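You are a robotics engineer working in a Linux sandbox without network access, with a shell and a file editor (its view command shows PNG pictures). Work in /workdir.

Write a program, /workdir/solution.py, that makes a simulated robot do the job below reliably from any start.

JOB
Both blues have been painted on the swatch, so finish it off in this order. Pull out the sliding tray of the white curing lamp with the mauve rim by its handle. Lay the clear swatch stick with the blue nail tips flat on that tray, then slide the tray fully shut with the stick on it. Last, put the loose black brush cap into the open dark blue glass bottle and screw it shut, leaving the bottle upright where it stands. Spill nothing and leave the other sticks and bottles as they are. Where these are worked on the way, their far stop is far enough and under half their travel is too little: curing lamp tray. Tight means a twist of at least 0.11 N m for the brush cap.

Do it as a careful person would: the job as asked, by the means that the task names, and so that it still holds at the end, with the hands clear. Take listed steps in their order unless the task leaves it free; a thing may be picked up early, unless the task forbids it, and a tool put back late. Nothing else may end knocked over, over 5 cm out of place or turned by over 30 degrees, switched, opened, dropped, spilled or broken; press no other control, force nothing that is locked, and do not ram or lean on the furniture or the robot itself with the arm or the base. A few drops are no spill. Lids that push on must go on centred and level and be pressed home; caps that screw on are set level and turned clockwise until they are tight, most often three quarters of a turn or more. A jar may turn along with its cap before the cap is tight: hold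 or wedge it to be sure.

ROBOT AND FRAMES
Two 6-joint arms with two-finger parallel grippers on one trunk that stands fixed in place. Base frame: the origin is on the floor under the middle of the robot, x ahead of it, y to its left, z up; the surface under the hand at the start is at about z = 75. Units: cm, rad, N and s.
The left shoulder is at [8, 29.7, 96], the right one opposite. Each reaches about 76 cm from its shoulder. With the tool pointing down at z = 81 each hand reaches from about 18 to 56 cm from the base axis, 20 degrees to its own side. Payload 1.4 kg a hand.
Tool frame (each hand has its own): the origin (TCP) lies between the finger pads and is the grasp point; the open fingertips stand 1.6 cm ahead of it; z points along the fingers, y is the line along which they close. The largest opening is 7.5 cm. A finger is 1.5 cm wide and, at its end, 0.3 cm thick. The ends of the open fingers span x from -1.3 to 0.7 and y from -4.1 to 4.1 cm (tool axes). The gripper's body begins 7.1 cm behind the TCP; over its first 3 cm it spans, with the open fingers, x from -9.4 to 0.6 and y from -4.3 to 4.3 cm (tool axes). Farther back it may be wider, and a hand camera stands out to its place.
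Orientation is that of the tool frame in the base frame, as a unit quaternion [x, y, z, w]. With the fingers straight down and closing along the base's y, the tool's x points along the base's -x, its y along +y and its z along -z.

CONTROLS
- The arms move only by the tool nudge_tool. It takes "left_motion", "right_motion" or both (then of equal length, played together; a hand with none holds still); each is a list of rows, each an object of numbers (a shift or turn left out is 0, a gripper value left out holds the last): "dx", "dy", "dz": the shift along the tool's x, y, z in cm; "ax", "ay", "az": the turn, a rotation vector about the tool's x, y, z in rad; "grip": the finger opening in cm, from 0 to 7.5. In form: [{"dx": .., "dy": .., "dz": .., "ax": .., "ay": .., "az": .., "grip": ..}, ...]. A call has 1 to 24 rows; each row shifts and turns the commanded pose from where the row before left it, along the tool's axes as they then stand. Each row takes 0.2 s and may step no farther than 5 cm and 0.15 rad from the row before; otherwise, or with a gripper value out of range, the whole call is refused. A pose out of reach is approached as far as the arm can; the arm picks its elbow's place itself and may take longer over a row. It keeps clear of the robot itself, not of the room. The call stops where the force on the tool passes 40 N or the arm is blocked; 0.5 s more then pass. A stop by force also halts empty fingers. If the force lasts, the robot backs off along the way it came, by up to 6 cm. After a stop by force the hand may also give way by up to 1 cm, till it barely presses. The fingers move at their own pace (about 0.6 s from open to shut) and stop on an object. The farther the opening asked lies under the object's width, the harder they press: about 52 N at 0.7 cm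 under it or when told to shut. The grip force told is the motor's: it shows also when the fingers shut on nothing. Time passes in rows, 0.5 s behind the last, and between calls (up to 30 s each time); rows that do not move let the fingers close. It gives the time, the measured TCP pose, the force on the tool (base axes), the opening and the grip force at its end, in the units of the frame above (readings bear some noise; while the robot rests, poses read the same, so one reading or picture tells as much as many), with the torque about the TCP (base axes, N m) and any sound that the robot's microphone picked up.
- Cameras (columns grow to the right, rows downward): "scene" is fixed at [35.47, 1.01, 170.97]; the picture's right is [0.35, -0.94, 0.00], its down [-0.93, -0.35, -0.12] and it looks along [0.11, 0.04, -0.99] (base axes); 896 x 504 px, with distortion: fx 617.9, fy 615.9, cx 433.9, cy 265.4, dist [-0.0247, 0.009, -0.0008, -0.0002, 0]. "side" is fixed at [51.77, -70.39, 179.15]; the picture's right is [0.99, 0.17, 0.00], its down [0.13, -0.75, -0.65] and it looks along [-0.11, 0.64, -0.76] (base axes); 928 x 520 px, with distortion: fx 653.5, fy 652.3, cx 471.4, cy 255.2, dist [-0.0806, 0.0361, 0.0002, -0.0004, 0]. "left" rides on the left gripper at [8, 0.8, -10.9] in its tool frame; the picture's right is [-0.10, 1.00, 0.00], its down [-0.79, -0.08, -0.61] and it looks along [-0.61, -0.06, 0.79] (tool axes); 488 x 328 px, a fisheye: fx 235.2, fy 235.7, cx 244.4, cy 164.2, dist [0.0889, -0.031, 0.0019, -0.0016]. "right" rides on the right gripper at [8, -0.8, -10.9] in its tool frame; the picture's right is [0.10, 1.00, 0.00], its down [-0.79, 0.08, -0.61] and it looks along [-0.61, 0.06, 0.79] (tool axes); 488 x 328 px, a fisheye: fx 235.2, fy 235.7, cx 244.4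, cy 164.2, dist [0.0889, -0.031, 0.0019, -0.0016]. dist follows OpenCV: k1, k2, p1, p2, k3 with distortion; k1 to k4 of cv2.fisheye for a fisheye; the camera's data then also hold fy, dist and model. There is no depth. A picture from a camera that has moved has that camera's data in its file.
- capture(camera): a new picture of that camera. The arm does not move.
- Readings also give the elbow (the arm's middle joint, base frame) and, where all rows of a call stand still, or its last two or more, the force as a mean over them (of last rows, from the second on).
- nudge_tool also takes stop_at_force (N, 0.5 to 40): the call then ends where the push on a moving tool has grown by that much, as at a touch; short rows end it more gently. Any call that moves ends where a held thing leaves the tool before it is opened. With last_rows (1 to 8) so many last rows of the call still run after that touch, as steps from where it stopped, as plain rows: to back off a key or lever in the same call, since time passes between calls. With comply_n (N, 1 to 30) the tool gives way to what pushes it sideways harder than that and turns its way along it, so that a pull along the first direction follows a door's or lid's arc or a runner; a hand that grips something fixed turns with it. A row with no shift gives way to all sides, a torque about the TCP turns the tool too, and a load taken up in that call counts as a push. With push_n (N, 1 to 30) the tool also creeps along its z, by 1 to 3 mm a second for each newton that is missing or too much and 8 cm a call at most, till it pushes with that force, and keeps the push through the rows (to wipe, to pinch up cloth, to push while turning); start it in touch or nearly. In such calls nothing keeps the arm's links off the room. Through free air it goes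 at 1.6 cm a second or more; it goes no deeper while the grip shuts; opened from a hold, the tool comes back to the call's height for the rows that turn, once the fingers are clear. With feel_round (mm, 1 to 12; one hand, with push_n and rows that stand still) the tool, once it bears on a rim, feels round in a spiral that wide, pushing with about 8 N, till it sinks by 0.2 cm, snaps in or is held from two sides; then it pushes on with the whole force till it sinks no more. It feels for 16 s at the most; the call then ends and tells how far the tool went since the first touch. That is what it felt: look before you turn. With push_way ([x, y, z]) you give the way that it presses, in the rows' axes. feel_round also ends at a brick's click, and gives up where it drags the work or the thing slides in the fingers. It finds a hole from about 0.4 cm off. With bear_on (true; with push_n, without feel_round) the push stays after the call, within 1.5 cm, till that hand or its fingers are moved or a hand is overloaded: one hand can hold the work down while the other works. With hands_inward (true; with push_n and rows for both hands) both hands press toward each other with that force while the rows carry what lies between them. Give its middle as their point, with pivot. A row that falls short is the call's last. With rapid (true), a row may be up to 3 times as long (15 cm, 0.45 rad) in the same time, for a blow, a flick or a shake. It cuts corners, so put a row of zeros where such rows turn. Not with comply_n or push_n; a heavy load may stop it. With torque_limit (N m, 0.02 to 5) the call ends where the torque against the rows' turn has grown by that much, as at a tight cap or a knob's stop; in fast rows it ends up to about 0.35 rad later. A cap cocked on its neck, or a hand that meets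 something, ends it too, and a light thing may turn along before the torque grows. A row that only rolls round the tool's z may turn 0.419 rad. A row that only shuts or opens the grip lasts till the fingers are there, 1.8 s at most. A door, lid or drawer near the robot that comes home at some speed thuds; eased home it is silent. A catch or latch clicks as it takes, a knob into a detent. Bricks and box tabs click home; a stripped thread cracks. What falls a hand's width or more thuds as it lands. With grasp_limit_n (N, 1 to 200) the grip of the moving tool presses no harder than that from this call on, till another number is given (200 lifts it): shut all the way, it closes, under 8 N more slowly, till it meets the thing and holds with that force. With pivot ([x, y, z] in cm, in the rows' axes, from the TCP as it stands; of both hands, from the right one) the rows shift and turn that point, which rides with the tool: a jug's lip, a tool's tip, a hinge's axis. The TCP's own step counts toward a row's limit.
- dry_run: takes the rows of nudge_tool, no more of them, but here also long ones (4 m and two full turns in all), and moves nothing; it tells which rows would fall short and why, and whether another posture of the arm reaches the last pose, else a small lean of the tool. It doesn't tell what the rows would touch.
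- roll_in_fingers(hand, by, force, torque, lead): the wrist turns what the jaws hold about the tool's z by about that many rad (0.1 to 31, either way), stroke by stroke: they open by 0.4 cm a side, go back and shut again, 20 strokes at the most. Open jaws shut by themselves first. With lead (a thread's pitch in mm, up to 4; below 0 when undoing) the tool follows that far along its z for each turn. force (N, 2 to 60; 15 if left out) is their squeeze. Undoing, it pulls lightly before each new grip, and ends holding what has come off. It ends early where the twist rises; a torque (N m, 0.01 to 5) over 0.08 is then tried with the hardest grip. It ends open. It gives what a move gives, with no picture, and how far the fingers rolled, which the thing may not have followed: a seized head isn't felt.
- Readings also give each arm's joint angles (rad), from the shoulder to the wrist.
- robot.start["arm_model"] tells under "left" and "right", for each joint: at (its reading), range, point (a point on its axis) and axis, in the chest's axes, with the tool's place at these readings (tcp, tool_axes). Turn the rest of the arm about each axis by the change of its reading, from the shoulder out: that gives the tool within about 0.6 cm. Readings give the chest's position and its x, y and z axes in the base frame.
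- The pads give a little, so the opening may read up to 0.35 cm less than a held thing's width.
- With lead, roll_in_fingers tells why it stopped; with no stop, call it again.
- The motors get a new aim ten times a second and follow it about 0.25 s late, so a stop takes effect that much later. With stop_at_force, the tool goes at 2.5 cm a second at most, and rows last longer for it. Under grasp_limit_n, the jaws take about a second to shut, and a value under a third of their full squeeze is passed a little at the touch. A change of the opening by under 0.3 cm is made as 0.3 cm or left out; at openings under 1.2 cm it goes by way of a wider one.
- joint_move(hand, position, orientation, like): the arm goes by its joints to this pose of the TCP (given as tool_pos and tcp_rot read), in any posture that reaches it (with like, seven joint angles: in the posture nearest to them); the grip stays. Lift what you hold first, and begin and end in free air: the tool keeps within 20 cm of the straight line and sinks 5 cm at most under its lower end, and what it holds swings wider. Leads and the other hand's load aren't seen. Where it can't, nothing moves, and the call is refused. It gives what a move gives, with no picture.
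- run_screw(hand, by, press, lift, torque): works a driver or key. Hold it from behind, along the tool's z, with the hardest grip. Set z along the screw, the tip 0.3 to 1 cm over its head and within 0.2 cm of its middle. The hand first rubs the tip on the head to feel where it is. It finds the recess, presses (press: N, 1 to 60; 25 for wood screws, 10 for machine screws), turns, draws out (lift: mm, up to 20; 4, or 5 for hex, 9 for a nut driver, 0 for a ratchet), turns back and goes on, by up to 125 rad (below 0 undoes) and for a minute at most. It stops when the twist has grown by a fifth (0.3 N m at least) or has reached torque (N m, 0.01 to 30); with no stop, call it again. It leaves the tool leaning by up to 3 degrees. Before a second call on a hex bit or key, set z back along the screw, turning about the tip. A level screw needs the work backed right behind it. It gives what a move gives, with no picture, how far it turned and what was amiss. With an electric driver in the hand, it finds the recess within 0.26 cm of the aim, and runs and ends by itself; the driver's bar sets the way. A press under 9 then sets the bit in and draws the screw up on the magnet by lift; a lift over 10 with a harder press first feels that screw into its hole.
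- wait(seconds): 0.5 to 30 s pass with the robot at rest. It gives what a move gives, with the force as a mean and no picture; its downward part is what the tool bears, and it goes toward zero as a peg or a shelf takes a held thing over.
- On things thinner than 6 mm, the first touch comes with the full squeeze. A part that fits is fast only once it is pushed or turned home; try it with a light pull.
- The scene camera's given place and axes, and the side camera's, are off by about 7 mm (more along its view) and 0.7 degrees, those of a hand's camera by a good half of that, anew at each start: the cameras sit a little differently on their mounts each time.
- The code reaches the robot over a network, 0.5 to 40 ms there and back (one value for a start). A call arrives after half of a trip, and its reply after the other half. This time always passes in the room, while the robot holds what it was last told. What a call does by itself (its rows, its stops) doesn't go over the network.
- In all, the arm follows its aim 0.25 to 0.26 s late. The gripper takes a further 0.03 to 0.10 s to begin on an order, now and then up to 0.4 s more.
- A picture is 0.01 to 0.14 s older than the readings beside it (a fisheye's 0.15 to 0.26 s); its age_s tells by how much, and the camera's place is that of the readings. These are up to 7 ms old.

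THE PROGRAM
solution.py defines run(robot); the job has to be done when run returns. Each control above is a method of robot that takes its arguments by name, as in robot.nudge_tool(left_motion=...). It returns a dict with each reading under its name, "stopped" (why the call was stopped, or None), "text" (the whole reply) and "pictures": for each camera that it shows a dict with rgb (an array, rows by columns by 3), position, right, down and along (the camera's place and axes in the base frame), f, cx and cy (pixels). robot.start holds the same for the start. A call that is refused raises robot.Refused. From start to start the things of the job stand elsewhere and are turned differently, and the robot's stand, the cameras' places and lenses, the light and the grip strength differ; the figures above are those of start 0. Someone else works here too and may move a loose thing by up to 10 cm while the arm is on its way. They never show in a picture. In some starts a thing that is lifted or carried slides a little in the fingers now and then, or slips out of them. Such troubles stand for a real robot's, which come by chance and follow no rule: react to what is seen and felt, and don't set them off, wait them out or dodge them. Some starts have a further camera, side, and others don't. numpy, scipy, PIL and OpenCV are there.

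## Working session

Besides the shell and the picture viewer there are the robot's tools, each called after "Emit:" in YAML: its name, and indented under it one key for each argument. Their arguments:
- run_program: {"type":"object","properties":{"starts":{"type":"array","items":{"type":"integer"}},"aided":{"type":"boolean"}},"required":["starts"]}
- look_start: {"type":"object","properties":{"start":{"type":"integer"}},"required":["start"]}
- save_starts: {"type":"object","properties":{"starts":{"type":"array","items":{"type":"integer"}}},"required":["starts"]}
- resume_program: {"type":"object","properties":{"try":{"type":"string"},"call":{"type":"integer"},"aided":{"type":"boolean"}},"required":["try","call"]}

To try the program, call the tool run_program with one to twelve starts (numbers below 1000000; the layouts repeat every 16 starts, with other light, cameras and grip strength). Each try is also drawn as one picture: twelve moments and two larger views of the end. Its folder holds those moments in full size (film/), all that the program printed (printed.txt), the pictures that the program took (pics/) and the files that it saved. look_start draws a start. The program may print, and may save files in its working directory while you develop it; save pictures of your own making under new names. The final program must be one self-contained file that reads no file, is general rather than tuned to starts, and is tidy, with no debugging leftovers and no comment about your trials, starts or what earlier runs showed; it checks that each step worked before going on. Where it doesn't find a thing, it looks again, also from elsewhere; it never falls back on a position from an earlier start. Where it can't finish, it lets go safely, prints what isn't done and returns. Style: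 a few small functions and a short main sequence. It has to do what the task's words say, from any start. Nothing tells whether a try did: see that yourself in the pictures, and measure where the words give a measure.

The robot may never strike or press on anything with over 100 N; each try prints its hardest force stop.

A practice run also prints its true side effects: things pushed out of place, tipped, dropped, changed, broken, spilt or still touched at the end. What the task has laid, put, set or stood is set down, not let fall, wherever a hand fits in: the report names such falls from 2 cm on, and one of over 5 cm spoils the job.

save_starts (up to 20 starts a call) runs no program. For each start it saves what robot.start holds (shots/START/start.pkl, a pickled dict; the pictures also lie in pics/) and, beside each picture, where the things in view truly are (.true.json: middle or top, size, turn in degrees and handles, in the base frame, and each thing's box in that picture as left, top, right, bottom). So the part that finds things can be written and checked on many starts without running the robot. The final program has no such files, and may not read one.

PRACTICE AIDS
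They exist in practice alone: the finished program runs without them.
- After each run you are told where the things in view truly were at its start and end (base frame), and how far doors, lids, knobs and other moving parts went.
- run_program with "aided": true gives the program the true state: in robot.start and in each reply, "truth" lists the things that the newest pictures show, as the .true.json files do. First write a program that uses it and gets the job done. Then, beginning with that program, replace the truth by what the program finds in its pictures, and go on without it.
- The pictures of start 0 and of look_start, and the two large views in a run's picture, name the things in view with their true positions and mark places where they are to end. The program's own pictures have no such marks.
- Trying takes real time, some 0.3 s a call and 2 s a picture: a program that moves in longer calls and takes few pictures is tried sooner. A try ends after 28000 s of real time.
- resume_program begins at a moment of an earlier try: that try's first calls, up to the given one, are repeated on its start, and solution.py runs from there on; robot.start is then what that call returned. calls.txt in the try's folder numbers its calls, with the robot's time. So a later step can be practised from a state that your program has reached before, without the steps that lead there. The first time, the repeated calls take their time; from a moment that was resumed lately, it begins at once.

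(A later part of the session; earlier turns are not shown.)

Emit:
run_program:
  starts: [300,301,302,303,304,305,306,307,308,309]

```text
start 300: the program ran to its end; ended at 971 s after 729 calls; force stops 0; side effects: none; picture: runs/047_start300/film.png
truly, at the start (base frame, cm): curing lamp tray middle [70.7, 9.5, 76.2], slid to 0.0 (shut 0.0, open 12.5); blue swatch stick middle [46.4, 11.6, 75.2], turned 104.0 degrees; curing lamp bed top [72.0, 9.5, 76.2], turned -90.0 degrees; blue polish bottle middle [35.9, -4.1, 77.6], turned -83.0 degrees; brush cap middle [41.7, -15.2, 75.9], turned -90.0 degrees; practice tip stick middle [51.3, 35.3, 75.2], turned -90.0 degrees; spray bottle middle [61.6, 72.0, 100.5], turned -160.0 degrees; practice tip stick middle [54.4, 35.2, 75.2], turned -92.0 degrees; yellow swatch stick middle [59.5, -7.4, 75.3], turned 179.0 degrees; practice tip stick middle [57.5, 34.0, 75.2], turned -89.0 degrees; brush cap middle [57.8, -27.4, 76.0], turned -47.0 degrees; green swatch stick middle [58.1, -31.3, 75.3], turned -177.0 degrees; spray bottle trigger middle [65.1, 73.2, 109.5], turned to -0.0 degrees (shut 0.0, open 20.0); dryer fan middle [67.6, 32.5, 83.2], turned to -0.0 degrees (shut 0.0, open 360.0); ninety-nine second button middle [67.5, 5.9, 84.3], slid to -0.0 (shut 0.0, open 0.2)
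truly, at the end (base frame, cm): curing lamp tray middle [70.5, 9.6, 76.2], slid to -0.0 (shut 0.0, open 12.5); blue swatch stick middle [69.9, 10.0, 76.4], turned 124.0 degrees; curing lamp bed top [71.8, 9.6, 76.2], turned -91.0 degrees; blue polish bottle middle [36.1, -3.6, 77.6], turned -79.0 degrees; practice tip stick middle [51.3, 35.3, 75.2], turned -90.0 degrees; practice tip stick middle [54.4, 35.2, 75.2], turned -92.0 degrees; pink swatch stick middle [57.8, -42.2, 75.3], turned -179.0 degrees; purple swatch stick middle [57.6, -48.5, 75.3], turned -178.0 degrees; orange swatch stick middle [58.2, -45.3, 75.3], turned 178.0 degrees; practice tip stick middle [57.5, 34.0, 75.2], turned -89.0 degrees; brush cap middle [57.8, -27.4, 76.0], turned -47.0 degrees; lint-free wipe middle [55.6, -56.6, 75.0], its own corners [[52.2, -53.7, 75.0], [52.8, -59.9, 75.0], [59.0, -59.5, 75.0], [58.4, -53.3, 75.0]], 100% lying open; green swatch stick middle [58.1, -31.3, 75.3], turned -177.0 degrees; lint-free wipe middle [53.9, -64.1, 75.0], its own corners [[51.1, -60.6, 75.0], [50.5, -66.8, 75.1], [56.7, -67.6, 75.0], [57.3, -61.4, 75.1]], 100% lying open; brush cap middle [36.1, -3.6, 79.2], turned -25.0 degrees; dryer fan middle [67.6, 32.5, 83.2], turned to -0.0 degrees (shut 0.0, open 360.0)
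truly, parts that move: curing lamp tray slides from 0 (shut) to 125 (open) mm: 0 at the start, 0 to 121.9 on the way, -0 at the end; spray bottle trigger turns from 0 (shut) to 20 (open) degrees: -0 at the start, -0 to -0 on the way, -0 at the end; dryer fan turns from 0 (shut) to 360 (open) degrees: -0 at the start, -0 to -0 on the way, -0 at the end; ninety-nine second button slides from 0 (shut) to 2 (open) mm: -0 at the start, -0 to -0 on the way, -0 at the end; sixty second button slides from 0 (shut) to 2 (open) mm: -0 at the start, -0 to -0 on the way, -0 at the end; thirty second button slides from 0 (shut) to 2 (open) mm: -0 at the start, -0 to -0 on the way, -0 at the end; dryer switch turns from -12 (shut) to 12 (open) degrees: -12 at the start, -12 to -12 on the way, -12 at the end
Done.

start 301: the program ran to its end; ended at 708 s after 581 calls; force stops 0; side effects: none; picture: runs/047_start301/film.png
truly, at the start (base frame, cm): curing lamp tray middle [70.7, 9.5, 76.2], slid to 0.0 (shut 0.0, open 12.5); blue swatch stick middle [44.6, 18.4, 75.2], turned 121.0 degrees; curing lamp bed top [72.0, 9.5, 76.2], turned -90.0 degrees; blue polish bottle middle [37.5, -18.3, 77.6], turned 55.0 degrees; brush cap middle [41.7, -15.2, 75.9], turned -90.0 degrees; practice tip stick middle [51.3, 35.3, 75.2], turned -90.0 degrees; practice tip stick middle [54.4, 35.2, 75.2], turned -92.0 degrees; practice tip stick middle [57.5, 34.0, 75.2], turned -89.0 degrees; thirty second button middle [67.5, 13.1, 84.3], slid to -0.0 (shut 0.0, open 0.2); yellow swatch stick middle [59.5, -7.4, 75.3], turned 179.0 degrees; sixty second button middle [67.5, 9.5, 84.3], slid to -0.0 (shut 0.0, open 0.2); dryer fan middle [67.6, 32.5, 83.2],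 turned to -0.0 degrees (shut 0.0, open 360.0); ninety-nine second button middle [67.5, 5.9, 84.3], slid to -0.0 (shut 0.0, open 0.2); brush cap middle [57.8, -27.4, 76.0], turned -47.0 degrees; nail dryer middle [68.0, 32.5, 79.9], turned -90.0 degrees; green swatch stick middle [58.1, -31.3, 75.3], turned -177.0 degrees
truly, at the end (base frame, cm): curing lamp tray middle [70.5, 9.4, 76.2], slid to -0.0 (shut 0.0, open 12.5); blue swatch stick middle [70.1, 9.7, 76.4], turned 123.0 degrees; curing lamp bed top [71.8, 9.4, 76.2], turned -91.0 degrees; blue polish bottle middle [37.4, -17.9, 77.6], turned 56.0 degrees; brush cap middle [37.4, -17.9, 79.2], turned 1.0 degrees; practice tip stick middle [51.3, 35.3, 75.2], turned -90.0 degrees; practice tip stick middle [54.4, 35.2, 75.2], turned -92.0 degrees; pink swatch stick middle [57.8, -42.2, 75.3], turned -179.0 degrees; purple swatch stick middle [57.6, -48.5, 75.3], turned -178.0 degrees; orange swatch stick middle [58.2, -45.3, 75.3], turned 178.0 degrees; brush cap middle [57.8, -27.4, 76.0], turned -47.0 degrees; practice tip stick middle [57.5, 34.0, 75.2], turned -89.0 degrees; lint-free wipe middle [55.6, -56.6, 75.0], its own corners [[52.2, -53.7, 75.0], [52.8, -59.8, 75.0], [59.0, -59.5, 75.0], [58.4, -53.3, 75.0]], 100% lying open; green swatch stick middle [58.1, -31.3, 75.3], turned -177.0 degrees; lint-free wipe middle [53.9, -64.1, 75.0], its own corners [[51.1, -60.6, 75.0], [50.5, -66.8, 75.1], [56.7, -67.6, 75.0], [57.3, -61.4, 75.1]], 100% lying open; dryer fan middle [67.6, 32.5, 83.2], turned to -0.0 degrees (shut 0.0, open 360.0)
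truly, parts that move: curing lamp tray slides from 0 (shut) to 125 (open) mm: 0 at the start, 0 to 122.7 on the way, -0 at the end; thirty second button slides from 0 (shut) to 2 (open) mm: -0 at the start, -0 to -0 on the way, -0 at the end; sixty second button slides from 0 (shut) to 2 (open) mm: -0 at the start, -0 to -0 on the way, -0 at the end; dryer fan turns from 0 (shut) to 360 (open) degrees: -0 at the start, -0 to -0 on the way, -0 at the end; ninety-nine second button slides from 0 (shut) to 2 (open) mm: -0 at the start, -0 to -0 on the way, -0 at the end; dryer switch turns from -12 (shut) to 12 (open) degrees: -12 at the start, -12 to -12 on the way, -12 at the end
Done.

start 302: the program ran to its end; ended at 712 s after 562 calls; force stops 0; side effects: none; picture: runs/047_start302/film.png
truly, at the start (base frame, cm): curing lamp tray middle [70.7, 9.5, 76.2], slid to 0.0 (shut 0.0, open 12.5); blue swatch stick middle [27.3, 14.4, 75.2], turned 125.0 degrees; curing lamp bed top [72.0, 9.5, 76.2], turned -90.0 degrees; blue polish bottle middle [40.8, -3.5, 77.6], turned 19.0 degrees; brush cap middle [41.7, -15.2, 75.9], turned -90.0 degrees; yellow swatch stick middle [59.5, -7.4, 75.3], turned 179.0 degrees; brush cap middle [57.8, -27.4, 76.0], turned -47.0 degrees; practice tip stick middle [51.3, 35.3, 75.2], turned -90.0 degrees; practice tip stick middle [54.4, 35.2, 75.2], turned -92.0 degrees; green swatch stick middle [58.1, -31.3, 75.3], turned -177.0 degrees; thirty second button middle [67.5, 13.1, 84.3], slid to -0.0 (shut 0.0, open 0.2); sixty second button middle [67.5, 9.5, 84.3], slid to -0.0 (shut 0.0, open 0.2); practice tip stick middle [57.5, 34.0, 75.2], turned -89.0 degrees; ninety-nine second button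 middle [67.5, 5.9, 84.3], slid to -0.0 (shut 0.0, open 0.2); blue gel bottle middle [65.4, -28.9, 77.7], turned -4.0 degrees; flowered work mat middle [65.8, -28.0, 75.1], turned -90.0 degrees
truly, at the end (base frame, cm): curing lamp tray middle [70.3, 9.6, 76.2], slid to -0.0 (shut 0.0, open 12.5); blue swatch stick middle [71.4, 9.4, 76.4], turned -50.0 degrees; curing lamp bed top [71.6, 9.6, 76.2], turned -90.0 degrees; blue polish bottle middle [40.7, -2.7, 77.6], turned 21.0 degrees; practice tip stick middle [51.3, 35.3, 75.2], turned -90.0 degrees; practice tip stick middle [54.4, 35.2, 75.2], turned -92.0 degrees; pink swatch stick middle [57.8, -42.2, 75.3], turned -179.0 degrees; practice tip stick middle [57.5, 34.0, 75.2], turned -89.0 degrees; orange swatch stick middle [58.2, -45.3, 75.3], turned 178.0 degrees; purple swatch stick middle [57.6, -48.5, 75.3], turned -178.0 degrees; brush cap middle [57.8, -27.4, 76.0], turned -47.0 degrees; green swatch stick middle [58.1, -31.3, 75.3], turned -177.0 degrees; lint-free wipe middle [55.6, -56.6, 75.0], its own corners [[52.2, -53.7, 75.0], [52.8, -59.9, 75.0], [59.0, -59.5, 75.0], [58.4, -53.3, 75.0]], 100% lying open; lint-free wipe middle [53.9, -64.1, 75.0], its own corners [[51.1, -60.6, 75.0], [50.5, -66.8, 75.1], [56.7, -67.6, 75.0], [57.3, -61.4, 75.1]], 100% lying open; dryer fan middle [67.6, 32.5, 83.2], turned to -0.0 degrees (shut 0.0, open 360.0); spray bottle middle [61.6, 72.0, 100.5], turned -160.0 degrees
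truly, parts that move: curing lamp tray slides from 0 (shut) to 125 (open) mm: 0 at the start, 0 to 118.4 on the way, -0 at the end; thirty second button slides from 0 (shut) to 2 (open) mm: -0 at the start, -0 to -0 on the way, -0 at the end; sixty second button slides from 0 (shut) to 2 (open) mm: -0 at the start, -0 to -0 on the way, -0 at the end; ninety-nine second button slides from 0 (shut) to 2 (open) mm: -0 at the start, -0 to -0 on the way, -0 at the end; dryer fan turns from 0 (shut) to 360 (open) degrees: -0 at the start, -0 to -0 on the way, -0 at the end; dryer switch turns from -12 (shut) to 12 (open) degrees: -12 at the start, -12 to -12 on the way, -12 at the end
Done.

start 303: the program ran to its end; ended at 631 s after 409 calls; force stops 0; side effects: none; picture: runs/047_start303/film.png
truly, at the start (base frame, cm): curing lamp tray middle [65.7, 9.5, 76.2], slid to 0.0 (shut 0.0, open 12.5); blue swatch stick middle [39.5, 5.4, 75.2], turned 152.0 degrees; curing lamp bed top [67.0, 9.5, 76.2], turned -90.0 degrees; blue polish bottle middle [42.4, -20.7, 77.6], turned -96.0 degrees; brush cap middle [36.7, -15.2, 75.9], turned -90.0 degrees; practice tip stick middle [46.3, 35.3, 75.2], turned -90.0 degrees; thirty second button middle [62.5, 13.1, 84.3], slid to -0.0 (shut 0.0, open 0.2); practice tip stick middle [49.4, 35.2, 75.2], turned -92.0 degrees; sixty second button middle [62.5, 9.5, 84.3], slid to -0.0 (shut 0.0, open 0.2); practice tip stick middle [52.5, 34.0, 75.2], turned -89.0 degrees; ninety-nine second button middle [62.5, 5.9, 84.3], slid to -0.0 (shut 0.0, open 0.2); dryer fan middle [62.6, 32.5, 83.2], turned to -0.0 degrees (shut 0.0, open 360.0); nail dryer middle [63.0, 32.5, 79.9], turned -90.0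 degrees; yellow swatch stick middle [54.5, -7.4, 75.3], turned 179.0 degrees; gel curing lamp middle [68.0, 9.5, 79.6], turned -90.0 degrees; dryer switch middle [67.4, 26.7, 76.8], turned to -12.0 degrees (shut -12.0, open 12.0)
truly, at the end (base frame, cm): curing lamp tray middle [53.3, 9.7, 76.2], slid to 11.55 (shut 0.0, open 12.5); blue swatch stick middle [38.4, 33.3, 75.2], turned 111.0 degrees; curing lamp bed top [54.6, 9.7, 76.2], turned -90.0 degrees; blue polish bottle middle [42.4, -20.7, 77.6], turned -96.0 degrees; practice tip stick middle [46.3, 35.3, 75.2], turned -90.0 degrees; practice tip stick middle [49.4, 35.2, 75.2], turned -92.0 degrees; pink swatch stick middle [52.8, -42.2, 75.3], turned -179.0 degrees; orange swatch stick middle [53.2, -45.3, 75.3], turned 178.0 degrees; purple swatch stick middle [52.6, -48.5, 75.3], turned -178.0 degrees; practice tip stick middle [52.5, 34.0, 75.2], turned -89.0 degrees; brush cap middle [52.8, -27.4, 76.0], turned -47.0 degrees; brush cap middle [36.7, -15.2, 75.9], turned -90.0 degrees; green swatch stick middle [53.1, -31.3, 75.3], turned -177.0 degrees; lint-free wipe middle [50.6, -56.6, 75.0], its own corners [[47.2, -53.7, 75.0], [47.8, -59.9, 75.0], [54.0, -59.5, 75.0], [53.4, -53.3, 75.0]], 100% lying open; dryer fan middle [62.6, 32.5, 83.2], turned to -0.0 degrees (shut 0.0, open 360.0); lint-free wipe middle [48.9, -64.1, 75.0], its own corners [[46.1, -60.6, 75.0], [45.5, -66.8, 75.1], [51.7, -67.6, 75.0], [52.3, -61.4, 75.1]], 100% lying open
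truly, parts that move: curing lamp tray slides from 0 (shut) to 125 (open) mm: 0 at the start, 0 to 115.7 on the way, 115.5 at the end; thirty second button slides from 0 (shut) to 2 (open) mm: -0 at the start, -0 to -0 on the way, -0 at the end; sixty second button slides from 0 (shut) to 2 (open) mm: -0 at the start, -0 to -0 on the way, -0 at the end; ninety-nine second button slides from 0 (shut) to 2 (open) mm: -0 at the start, -0 to -0 on the way, -0 at the end; dryer fan turns from 0 (shut) to 360 (open) degrees: -0 at the start, -0 to -0 on the way, -0 at the end; dryer switch turns from -12 (shut) to 12 (open) degrees: -12 at the start, -12 to -12 on the way, -12 at the end
load_lamp: the swatch stick can't be found
load_lamp: the swatch stick can't be found
load_lamp: the swatch stick can't be found
load_lamp: the swatch stick can't be found
Not done: shut the stick into the lamp, put the cap into the bottle, screw the cap tight

start 304: the program ran to its end; ended at 692 s after 560 calls; force stops 0; side effects: none; picture: runs/047_start304/film.png
truly, at the start (base frame, cm): curing lamp tray middle [70.7, 14.5, 76.2], slid to 0.0 (shut 0.0, open 12.5); blue swatch stick middle [45.8, 19.4, 75.2], turned -151.0 degrees; curing lamp bed top [72.0, 14.5, 76.2], turned -90.0 degrees; blue polish bottle middle [46.3, 1.4, 77.6], turned -166.0 degrees; brush cap middle [41.7, -10.2, 75.9], turned -90.0 degrees; practice tip stick middle [51.3, 40.3, 75.2], turned -90.0 degrees; practice tip stick middle [54.4, 40.2, 75.2], turned -92.0 degrees; practice tip stick middle [57.5, 39.0, 75.2], turned -89.0 degrees; thirty second button middle [67.5, 18.1, 84.3], slid to -0.0 (shut 0.0, open 0.2); sixty second button middle [67.5, 14.5, 84.3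], slid to -0.0 (shut 0.0, open 0.2); ninety-nine second button middle [67.5, 10.9, 84.3], slid to -0.0 (shut 0.0, open 0.2); dryer fan middle [67.6, 37.5, 83.2], turned to -0.0 degrees (shut 0.0, open 360.0); yellow swatch stick middle [59.5, -2.4, 75.3], turned 179.0 degrees; brush cap middle [57.8, -22.4, 76.0], turned -47.0 degrees; nail dryer middle [68.0, 37.5, 79.9], turned -90.0 degrees; green swatch stick middle [58.1, -26.3, 75.3], turned -177.0 degrees
truly, at the end (base frame, cm): curing lamp tray middle [70.6, 14.5, 76.2], slid to -0.0 (shut 0.0, open 12.5); blue swatch stick middle [70.1, 14.6, 76.4], turned 124.0 degrees; curing lamp bed top [71.9, 14.5, 76.2], turned -91.0 degrees; blue polish bottle middle [46.3, 1.7, 77.6], turned -170.0 degrees; practice tip stick middle [51.3, 40.3, 75.2], turned -90.0 degrees; practice tip stick middle [54.4, 40.2, 75.2], turned -92.0 degrees; purple swatch stick middle [57.6, -43.5, 75.3], turned -178.0 degrees; pink swatch stick middle [57.8, -37.2, 75.3], turned -179.0 degrees; orange swatch stick middle [58.2, -40.3, 75.3], turned 178.0 degrees; lint-free wipe middle [55.6, -51.6, 75.0], its own corners [[52.2, -48.7, 75.0], [52.8, -54.9, 75.0], [59.0, -54.5, 75.0], [58.4, -48.3, 75.0]], 100% lying open; practice tip stick middle [57.5, 39.0, 75.2], turned -89.0 degrees; lint-free wipe middle [53.9, -59.1, 75.0], its own corners [[51.1, -55.6, 75.0], [50.5, -61.8, 75.1], [56.7, -62.6, 75.0], [57.3, -56.4, 75.1]], 100% lying open; brush cap middle [57.8, -22.4, 76.0], turned -47.0 degrees; green swatch stick middle [58.1, -26.3, 75.3], turned -177.0 degrees; dryer fan middle [67.6, 37.5, 83.2], turned to -0.0 degrees (shut 0.0, open 360.0); cleanser dispenser lid middle [68.2, -52.5, 85.0], turned to 0.0 degrees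 (shut 0.0, open 125.0)
truly, parts that move: curing lamp tray slides from 0 (shut) to 125 (open) mm: 0 at the start, 0 to 123.5 on the way, -0 at the end; thirty second button slides from 0 (shut) to 2 (open) mm: -0 at the start, -0 to -0 on the way, -0 at the end; sixty second button slides from 0 (shut) to 2 (open) mm: -0 at the start, -0 to -0 on the way, -0 at the end; ninety-nine second button slides from 0 (shut) to 2 (open) mm: -0 at the start, -0 to -0 on the way, -0 at the end; dryer fan turns from 0 (shut) to 360 (open) degrees: -0 at the start, -0 to -0 on the way, -0 at the end; dryer switch turns from -12 (shut) to 12 (open) degrees: -12 at the start, -12 to -12 on the way, -12 at the end; cleanser dispenser lid turns from 0 (shut) to 125 (open) degrees: 0 at the start, 0 to 0 on the way, 0 at the end
Done.

start 305: the program ran to its end; ended at 732 s after 588 calls; force stops 0; side effects: none; picture: runs/047_start305/film.png
truly, at the start (base frame, cm): curing lamp tray middle [70.7, 4.5, 76.2], slid to 0.0 (shut 0.0, open 12.5); blue swatch stick middle [30.8, 6.5, 75.2], turned -102.0 degrees; curing lamp bed top [72.0, 4.5, 76.2], turned -90.0 degrees; blue polish bottle middle [32.0, -10.4, 77.6], turned -91.0 degrees; brush cap middle [41.7, -20.2, 75.9], turned -90.0 degrees; practice tip stick middle [51.3, 30.3, 75.2], turned -90.0 degrees; practice tip stick middle [54.4, 30.2, 75.2], turned -92.0 degrees; thirty second button middle [67.5, 8.1, 84.3], slid to -0.0 (shut 0.0, open 0.2); sixty second button middle [67.5, 4.5, 84.3], slid to -0.0 (shut 0.0, open 0.2); practice tip stick middle [57.5, 29.0, 75.2], turned -89.0 degrees; ninety-nine second button middle [67.5, 0.9, 84.3], slid to -0.0 (shut 0.0, open 0.2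); yellow swatch stick middle [59.5, -12.4, 75.3], turned 179.0 degrees; dryer fan middle [67.6, 27.5, 83.2], turned to -0.0 degrees (shut 0.0, open 360.0); nail dryer middle [68.0, 27.5, 79.9], turned -90.0 degrees
truly, at the end (base frame, cm): curing lamp tray middle [61.6, 2.9, 76.2], slid to 12.04 (shut 0.0, open 12.5); blue swatch stick middle [51.1, 4.8, 75.2], turned -72.0 degrees; curing lamp bed top [62.8, 3.0, 76.2], turned -85.0 degrees; blue polish bottle middle [32.0, -10.4, 77.6], turned -91.0 degrees; brush cap middle [41.7, -20.2, 75.9], turned -90.0 degrees; practice tip stick middle [51.3, 30.3, 75.2], turned -90.0 degrees; brush cap middle [57.8, -32.4, 76.0], turned -47.0 degrees; pink swatch stick middle [57.8, -47.2, 75.3], turned -179.0 degrees; green swatch stick middle [58.1, -36.3, 75.3], turned -177.0 degrees; practice tip stick middle [54.4, 30.2, 75.2], turned -92.0 degrees; orange swatch stick middle [58.1, -50.3, 75.3], turned 178.0 degrees; practice tip stick middle [57.5, 29.0, 75.2], turned -89.0 degrees; lint-free wipe middle [55.6, -61.6, 75.0], its own corners [[52.2, -58.7, 75.0], [52.8, -64.9, 75.0], [59.0, -64.5, 75.0], [58.4, -58.3, 75.0]], 100% lying open; spray bottle middle [61.6, 67.0, 100.5], turned -160.0 degrees; brush cap middle [68.1, -39.6, 79.3], turned -117.0 degrees; blue gel bottle middle [65.4, -33.9, 77.7], turned -4.0 degrees
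truly, parts that move: curing lamp tray slides from 0 (shut) to 125 (open) mm: 0 at the start, 0 to 120.9 on the way, 120.4 at the end; thirty second button slides from 0 (shut) to 2 (open) mm: -0 at the start, -0 to -0 on the way, -0 at the end; sixty second button slides from 0 (shut) to 2 (open) mm: -0 at the start, -0 to -0 on the way, -0 at the end; ninety-nine second button slides from 0 (shut) to 2 (open) mm: -0 at the start, -0 to -0 on the way, -0 at the end; dryer fan turns from 0 (shut) to 360 (open) degrees: -0 at the start, -0 to -0 on the way, -0 at the end; dryer switch turns from -12 (shut) to 12 (open) degrees: -12 at the start, -12 to -12 on the way, -12 at the end
load_lamp: the stick doesn't get onto the tray
load_lamp: the stick doesn't get onto the tray
load_lamp: the left arm can't reach there
load_lamp: the left arm can't reach there
Not done: shut the stick into the lamp, put the cap into the bottle, screw the cap tight

start 306: the program ran to its end; ended at 801 s after 603 calls; force stops 0; side effects: none; picture: runs/047_start306/film.png
truly, at the start (base frame, cm): curing lamp tray middle [70.7, 9.5, 76.2], slid to 0.0 (shut 0.0, open 12.5); blue swatch stick middle [32.1, 6.1, 75.2], turned -165.0 degrees; curing lamp bed top [72.0, 9.5, 76.2], turned -90.0 degrees; blue polish bottle middle [43.3, -6.2, 77.6], turned 44.0 degrees; brush cap middle [41.7, -15.2, 75.9], turned -90.0 degrees; practice tip stick middle [51.3, 35.3, 75.2], turned -90.0 degrees; practice tip stick middle [54.4, 35.2, 75.2], turned -92.0 degrees; thirty second button middle [67.5, 13.1, 84.3], slid to -0.0 (shut 0.0, open 0.2); sixty second button middle [67.5, 9.5, 84.3], slid to -0.0 (shut 0.0, open 0.2); yellow swatch stick middle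 [59.5, -7.4, 75.3], turned 179.0 degrees; brush cap middle [57.8, -27.4, 76.0], turned -47.0 degrees; ninety-nine second button middle [67.5, 5.9, 84.3], slid to -0.0 (shut 0.0, open 0.2); practice tip stick middle [57.5, 34.0, 75.2], turned -89.0 degrees; green swatch stick middle [58.1, -31.3, 75.3], turned -177.0 degrees; dryer fan middle [67.6, 32.5, 83.2], turned to -0.0 degrees (shut 0.0, open 360.0)
truly, at the end (base frame, cm): curing lamp tray middle [70.9, 9.5, 76.2], slid to -0.0 (shut 0.0, open 12.5); blue swatch stick middle [71.3, 9.7, 76.4], turned 130.0 degrees; curing lamp bed top [72.2, 9.5, 76.2], turned -91.0 degrees; blue polish bottle middle [43.2, -5.9, 77.6], turned 35.0 degrees; practice tip stick middle [51.3, 35.3, 75.2], turned -90.0 degrees; practice tip stick middle [54.4, 35.2, 75.2], turned -92.0 degrees; pink swatch stick middle [57.8, -42.2, 75.3], turned -179.0 degrees; purple swatch stick middle [57.6, -48.5, 75.3], turned -178.0 degrees; orange swatch stick middle [58.2, -45.3, 75.3], turned 178.0 degrees; practice tip stick middle [57.5, 34.0, 75.2], turned -89.0 degrees; brush cap middle [57.8, -27.4, 76.0], turned -47.0 degrees; lint-free wipe middle [55.6, -56.6, 75.0], its own corners [[52.2, -53.7, 75.0], [52.8, -59.9, 75.0], [59.0, -59.5, 75.0], [58.4, -53.3, 75.0]], 100% lying open; green swatch stick middle [58.1, -31.3, 75.3], turned -177.0 degrees; lint-free wipe middle [53.9, -64.1, 75.0], its own corners [[51.1, -60.6, 75.0], [50.5, -66.8, 75.1], [56.7, -67.6, 75.0], [57.3, -61.4, 75.1]], 100% lying open; brush cap middle [43.2, -5.9, 79.2], turned -9.0 degrees; dryer fan middle [67.6, 32.5, 83.2], turned to -0.0 degrees (shut 0.0, open 360.0)
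truly, parts that move: curing lamp tray slides from 0 (shut) to 125 (open) mm: 0 at the start, 0 to 118.6 on the way, -0 at the end; thirty second button slides from 0 (shut) to 2 (open) mm: -0 at the start, -0 to -0 on the way, -0 at the end; sixty second button slides from 0 (shut) to 2 (open) mm: -0 at the start, -0 to -0 on the way, -0 at the end; ninety-nine second button slides from 0 (shut) to 2 (open) mm: -0 at the start, -0 to -0 on the way, -0 at the end; dryer fan turns from 0 (shut) to 360 (open) degrees: -0 at the start, -0 to -0 on the way, -0 at the end; dryer switch turns from -12 (shut) to 12 (open) degrees: -12 at the start, -12 to -12 on the way, -12 at the end
Done.

start 307: the program ran to its end; ended at 894 s after 671 calls; force stops 0; side effects: none; picture: runs/047_start307/film.png
truly, at the start (base frame, cm): curing lamp tray middle [70.7, 14.5, 76.2], slid to 0.0 (shut 0.0, open 12.5); blue swatch stick middle [35.1, 25.3, 75.2], turned -42.0 degrees; curing lamp bed top [72.0, 14.5, 76.2], turned -90.0 degrees; blue polish bottle middle [39.4, -16.6, 77.6], turned -28.0 degrees; brush cap middle [41.7, -10.2, 75.9], turned -90.0 degrees; practice tip stick middle [51.3, 40.3, 75.2], turned -90.0 degrees; practice tip stick middle [54.4, 40.2, 75.2], turned -92.0 degrees; thirty second button middle [67.5, 18.1, 84.3], slid to -0.0 (shut 0.0, open 0.2); sixty second button middle [67.5, 14.5, 84.3], slid to -0.0 (shut 0.0, open 0.2); ninety-nine second button middle [67.5, 10.9, 84.3], slid to -0.0 (shut 0.0, open 0.2); yellow swatch stick middle [59.5, -2.4, 75.3], turned 179.0 degrees; practice tip stick middle [57.5, 39.0, 75.2], turned -89.0 degrees; brush cap middle [57.8, -22.4, 76.0], turned -47.0 degrees
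truly, at the end (base frame, cm): curing lamp tray middle [70.7, 14.5, 76.2], slid to 0.0 (shut 0.0, open 12.5); blue swatch stick middle [69.8, 14.7, 76.4], turned -58.0 degrees; blue polish bottle middle [39.7, -16.2, 77.6], turned -38.0 degrees; brush cap middle [39.7, -16.2, 79.2], turned -10.0 degrees; practice tip stick middle [51.3, 40.3, 75.2], turned -90.0 degrees; practice tip stick middle [54.4, 40.2, 75.2], turned -92.0 degrees; purple swatch stick middle [57.6, -43.5, 75.3], turned -178.0 degrees; pink swatch stick middle [57.8, -37.2, 75.3], turned -179.0 degrees; orange swatch stick middle [58.2, -40.3, 75.3], turned 178.0 degrees; lint-free wipe middle [55.6, -51.6, 75.0], its own corners [[52.2, -48.7, 75.0], [52.8, -54.9, 75.0], [59.0, -54.5, 75.0], [58.4, -48.3, 75.0]], 100% lying open; practice tip stick middle [57.5, 39.0, 75.2], turned -89.0 degrees; lint-free wipe middle [53.9, -59.1, 75.0], its own corners [[51.1, -55.6, 75.0], [50.5, -61.8, 75.1], [56.7, -62.6, 75.0], [57.3, -56.4, 75.1]], 100% lying open; brush cap middle [57.8, -22.4, 76.0], turned -47.0 degrees; green swatch stick middle [58.1, -26.3, 75.3], turned -177.0 degrees; dryer fan middle [67.6, 37.5, 83.2], turned to -0.0 degrees (shut 0.0, open 360.0); cleanser dispenser lid middle [68.2, -52.5, 85.0], turned to 0.0 degrees (shut 0.0, open 125.0)
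truly, parts that move: curing lamp tray slides from 0 (shut) to 125 (open) mm: 0 at the start, 0 to 124.6 on the way, 0 at the end; thirty second button slides from 0 (shut) to 2 (open) mm: -0 at the start, -0 to -0 on the way, -0 at the end; sixty second button slides from 0 (shut) to 2 (open) mm: -0 at the start, -0 to -0 on the way, -0 at the end; ninety-nine second button slides from 0 (shut) to 2 (open) mm: -0 at the start, -0 to -0 on the way, -0 at the end; dryer fan turns from 0 (shut) to 360 (open) degrees: -0 at the start, -0 to -0 on the way, -0 at the end; dryer switch turns from -12 (shut) to 12 (open) degrees: -12 at the start, -12 to -12 on the way, -12 at the end; cleanser dispenser lid turns from 0 (shut) to 125 (open) degrees: 0 at the start, 0 to 0 on the way, 0 at the end
Done.

start 308: the program ran to its end; ended at 663 s after 536 calls; force stops 0; side effects: none; picture: runs/047_start308/film.png
truly, at the start (base frame, cm): curing lamp tray middle [70.7, 9.5, 76.2], slid to 0.0 (shut 0.0, open 12.5); blue swatch stick middle [34.0, 10.5, 75.2], turned 149.0 degrees; blue polish bottle middle [31.8, -7.5, 77.6], turned 12.0 degrees; brush cap middle [41.7, -15.2, 75.9], turned -90.0 degrees; practice tip stick middle [51.3, 35.3, 75.2], turned -90.0 degrees; practice tip stick middle [54.4, 35.2, 75.2], turned -92.0 degrees; yellow swatch stick middle [59.5, -7.4, 75.3], turned 179.0 degrees; brush cap middle [57.8, -27.4, 76.0], turned -47.0 degrees; practice tip stick middle [57.5, 34.0, 75.2], turned -89.0 degrees; green swatch stick middle [58.1, -31.3, 75.3], turned -177.0 degrees; spray bottle middle [61.6, 72.0, 100.5], turned -160.0 degrees; ninety-nine second button middle [67.5, 5.9, 84.3], slid to -0.0 (shut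 0.0, open 0.2); blue gel bottle middle [65.4, -28.9, 77.7], turned -4.0 degrees
truly, at the end (base frame, cm): curing lamp tray middle [70.8, 9.4, 76.2], slid to -0.0 (shut 0.0, open 12.5); blue swatch stick middle [70.2, 9.6, 76.4], turned 125.0 degrees; curing lamp bed top [72.1, 9.4, 76.2], turned -91.0 degrees; blue polish bottle middle [32.4, -7.0, 77.6], turned -3.0 degrees; practice tip stick middle [51.3, 35.3, 75.2], turned -90.0 degrees; practice tip stick middle [54.4, 35.2, 75.2], turned -92.0 degrees; pink swatch stick middle [57.8, -42.2, 75.3], turned -179.0 degrees; purple swatch stick middle [57.6, -48.5, 75.3], turned -178.0 degrees; orange swatch stick middle [58.2, -45.3, 75.3], turned 178.0 degrees; brush cap middle [57.8, -27.4, 76.0], turned -47.0 degrees; brush cap middle [32.4, -7.0, 79.2], turned -15.0 degrees; practice tip stick middle [57.5, 34.0, 75.2], turned -89.0 degrees; green swatch stick middle [58.1, -31.3, 75.3], turned -177.0 degrees; lint-free wipe middle [55.6, -56.6, 75.0], its own corners [[52.2, -53.7, 75.0], [52.8, -59.9, 75.0], [59.0, -59.5, 75.0], [58.4, -53.3, 75.0]], 100% lying open; lint-free wipe middle [53.9, -64.1, 75.0], its own corners [[51.1, -60.6, 75.0], [50.5, -66.8, 75.1], [56.7, -67.6, 75.0], [57.3, -61.4, 75.1]], 100% lying open; dryer fan middle [67.6, 32.5, 83.2], turned to -0.0 degrees (shut 0.0, open 360.0)
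truly, parts that move: curing lamp tray slides from 0 (shut) to 125 (open) mm: 0 at the start, 0 to 123.9 on the way, -0 at the end; ninety-nine second button slides from 0 (shut) to 2 (open) mm: -0 at the start, -0 to -0 on the way, -0 at the end; dryer fan turns from 0 (shut) to 360 (open) degrees: -0 at the start, -0 to -0 on the way, -0 at the end; sixty second button slides from 0 (shut) to 2 (open) mm: -0 at the start, -0 to -0 on the way, -0 at the end; thirty second button slides from 0 (shut) to 2 (open) mm: -0 at the start, -0 to -0 on the way, -0 at the end; dryer switch turns from -12 (shut) to 12 (open) degrees: -12 at the start, -12 to -12 on the way, -12 at the end
Done.

start 309: the program ran to its end; ended at 643 s after 507 calls; force stops 0; side effects: none; picture: runs/047_start309/film.png
truly, at the start (base frame, cm): curing lamp tray middle [70.7, 4.5, 76.2], slid to 0.0 (shut 0.0, open 12.5); blue swatch stick middle [28.2, 13.2, 75.2], turned 93.0 degrees; blue polish bottle middle [31.5, -14.3, 77.6], turned -42.0 degrees; brush cap middle [41.7, -20.2, 75.9], turned -90.0 degrees; yellow swatch stick middle [59.5, -12.4, 75.3], turned 179.0 degrees; brush cap middle [57.8, -32.4, 76.0], turned -47.0 degrees; practice tip stick middle [51.3, 30.3, 75.2], turned -90.0 degrees; green swatch stick middle [58.1, -36.3, 75.3], turned -177.0 degrees; practice tip stick middle [54.4, 30.2, 75.2], turned -92.0 degrees; blue gel bottle middle [65.4, -33.9, 77.7], turned -4.0 degrees; ninety-nine second button middle [67.5, 0.9, 84.3], slid to -0.0 (shut 0.0, open 0.2); flowered work mat middle [65.8, -33.0, 75.1], turned -90.0 degrees; practice tip stick middle [57.5, 29.0, 75.2], turned -89.0 degrees; spray bottle middle [61.6,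 67.0, 100.5], turned -160.0 degrees; brush cap middle [72.5, -27.4, 79.3], turned -102.0 degrees; sixty second button middle [67.5, 4.5, 84.3], slid to -0.0 (shut 0.0, open 0.2)
truly, at the end (base frame, cm): curing lamp tray middle [70.1, 4.8, 76.2], slid to -0.0 (shut 0.0, open 12.5); blue swatch stick middle [69.0, 4.8, 76.4], turned 117.0 degrees; curing lamp bed top [71.4, 4.8, 76.2], turned -90.0 degrees; blue polish bottle middle [31.9, -13.9, 77.6], turned -53.0 degrees; brush cap middle [31.9, -13.9, 79.2], turned -26.0 degrees; practice tip stick middle [51.3, 30.3, 75.2], turned -90.0 degrees; brush cap middle [57.8, -32.4, 76.0], turned -47.0 degrees; practice tip stick middle [54.4, 30.2, 75.2], turned -92.0 degrees; pink swatch stick middle [57.8, -47.2, 75.3], turned -179.0 degrees; green swatch stick middle [58.1, -36.3, 75.3], turned -177.0 degrees; orange swatch stick middle [58.1, -50.3, 75.3], turned 178.0 degrees; purple swatch stick middle [57.5, -53.5, 75.3], turned -178.0 degrees; practice tip stick middle [57.5, 29.0, 75.2], turned -89.0 degrees; lint-free wipe middle [55.6, -61.6, 75.0], its own corners [[52.2, -58.7, 75.0], [52.8, -64.9, 75.0], [59.0, -64.5, 75.0], [58.4, -58.3, 75.0]], 100% lying open; spray bottle middle [61.6, 67.0, 100.5], turned -160.0 degrees; brush cap middle [68.1, -39.6, 79.3], turned -117.0 degrees
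truly, parts that move: curing lamp tray slides from 0 (shut) to 125 (open) mm: 0 at the start, 0 to 114.8 on the way, -0 at the end; ninety-nine second button slides from 0 (shut) to 2 (open) mm: -0 at the start, -0 to -0 on the way, -0 at the end; sixty second button slides from 0 (shut) to 2 (open) mm: -0 at the start, -0 to -0 on the way, -0 at the end; thirty second button slides from 0 (shut) to 2 (open) mm: -0 at the start, -0 to -0 on the way, -0 at the end; dryer fan turns from 0 (shut) to 360 (open) degrees: -0 at the start, -0 to -0 on the way, -0 at the end; dryer switch turns from -12 (shut) to 12 (open) degrees: -12 at the start, -12 to -12 on the way, -12 at the end
Done.
```

View /workdir/runs/047_start303/film.png

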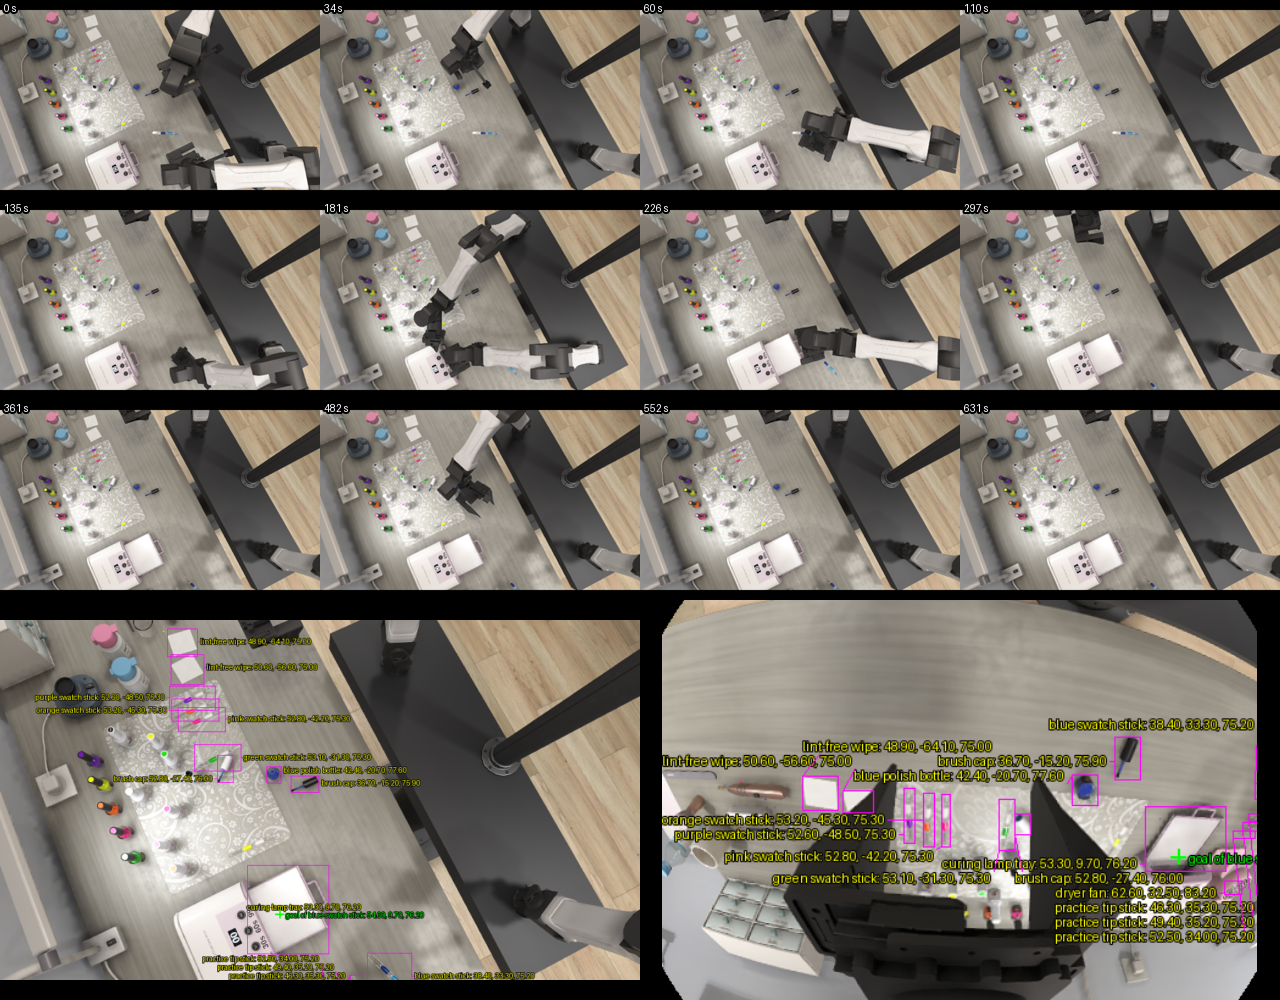

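View /workdir/runs/047_start305/film.png

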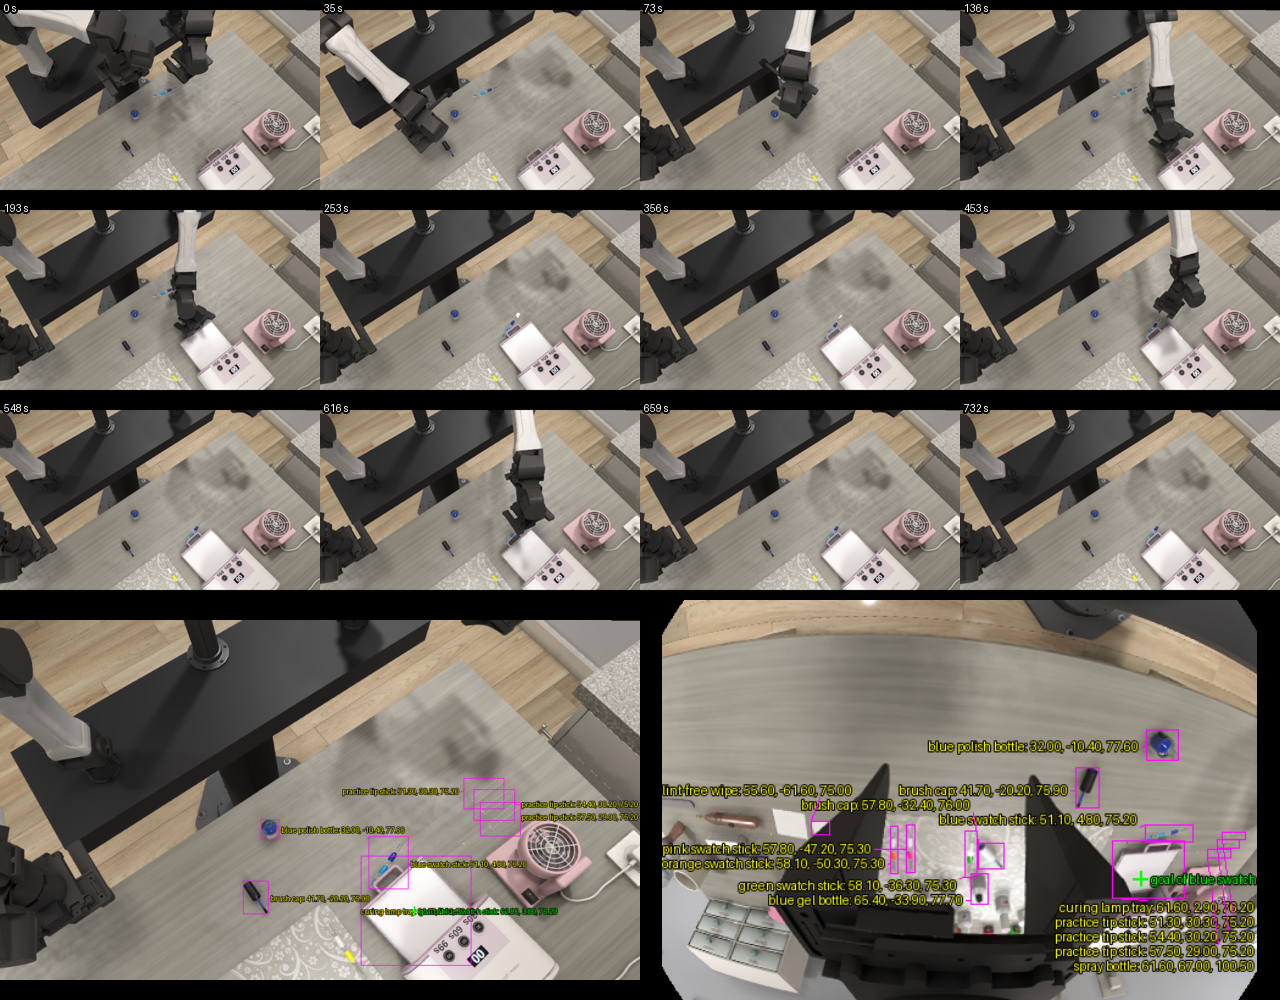

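```bash
cd /workdir; ls runs/047_start303 runs/047_start303/pics | head -80; head -5 runs/047_start303/calls.txt; wc -l runs/047_start30[35]/calls.txt
```

```text
runs/047_start303:
calls.txt
film
film.png
pics
printed.txt
solution.py

runs/047_start303/pics:
000_left.json
000_left.png
000_right.json
000_right.png
000_scene.json
000_scene.png
000_side.json
000_side.png
006_scene.json
006_scene.png
010_right.json
010_right.png
013_right.json
013_right.png
017_right.json
017_right.png
021_right.json
021_right.png
025_right.json
025_right.png
029_right.json
029_right.png
038_left.json
038_left.png
042_left.json
042_left.png
046_left.json
046_left.png
050_left.json
050_left.png
055_left.json
055_left.png
059_left.json
059_left.png
067_scene.json
067_scene.png
072_scene.json
072_scene.png
078_left.json
078_left.png
102_scene.json
102_scene.png
106_left.json
106_left.png
111_left.json
111_left.png
182_left.json
182_left.png
187_left.json
187_left.png
192_scene.json
192_scene.png
197_left.json
197_left.png
216_left.json
216_left.png
222_scene.json
222_scene.png
225_right.json
225_right.png
228_right.json
228_right.png
232_right.json
232_right.png
235_right.json
235_right.png
238_right.json
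238_right.png
246_left.json
246_left.png
250_left.json
1 3.8 s nudge_tool
2 4.5 s nudge_tool
3 7.2 s nudge_tool
4 7.9 s nudge_tool
5 8.0 s capture
  409 runs/047_start303/calls.txt
  588 runs/047_start305/calls.txt
  997 total
```

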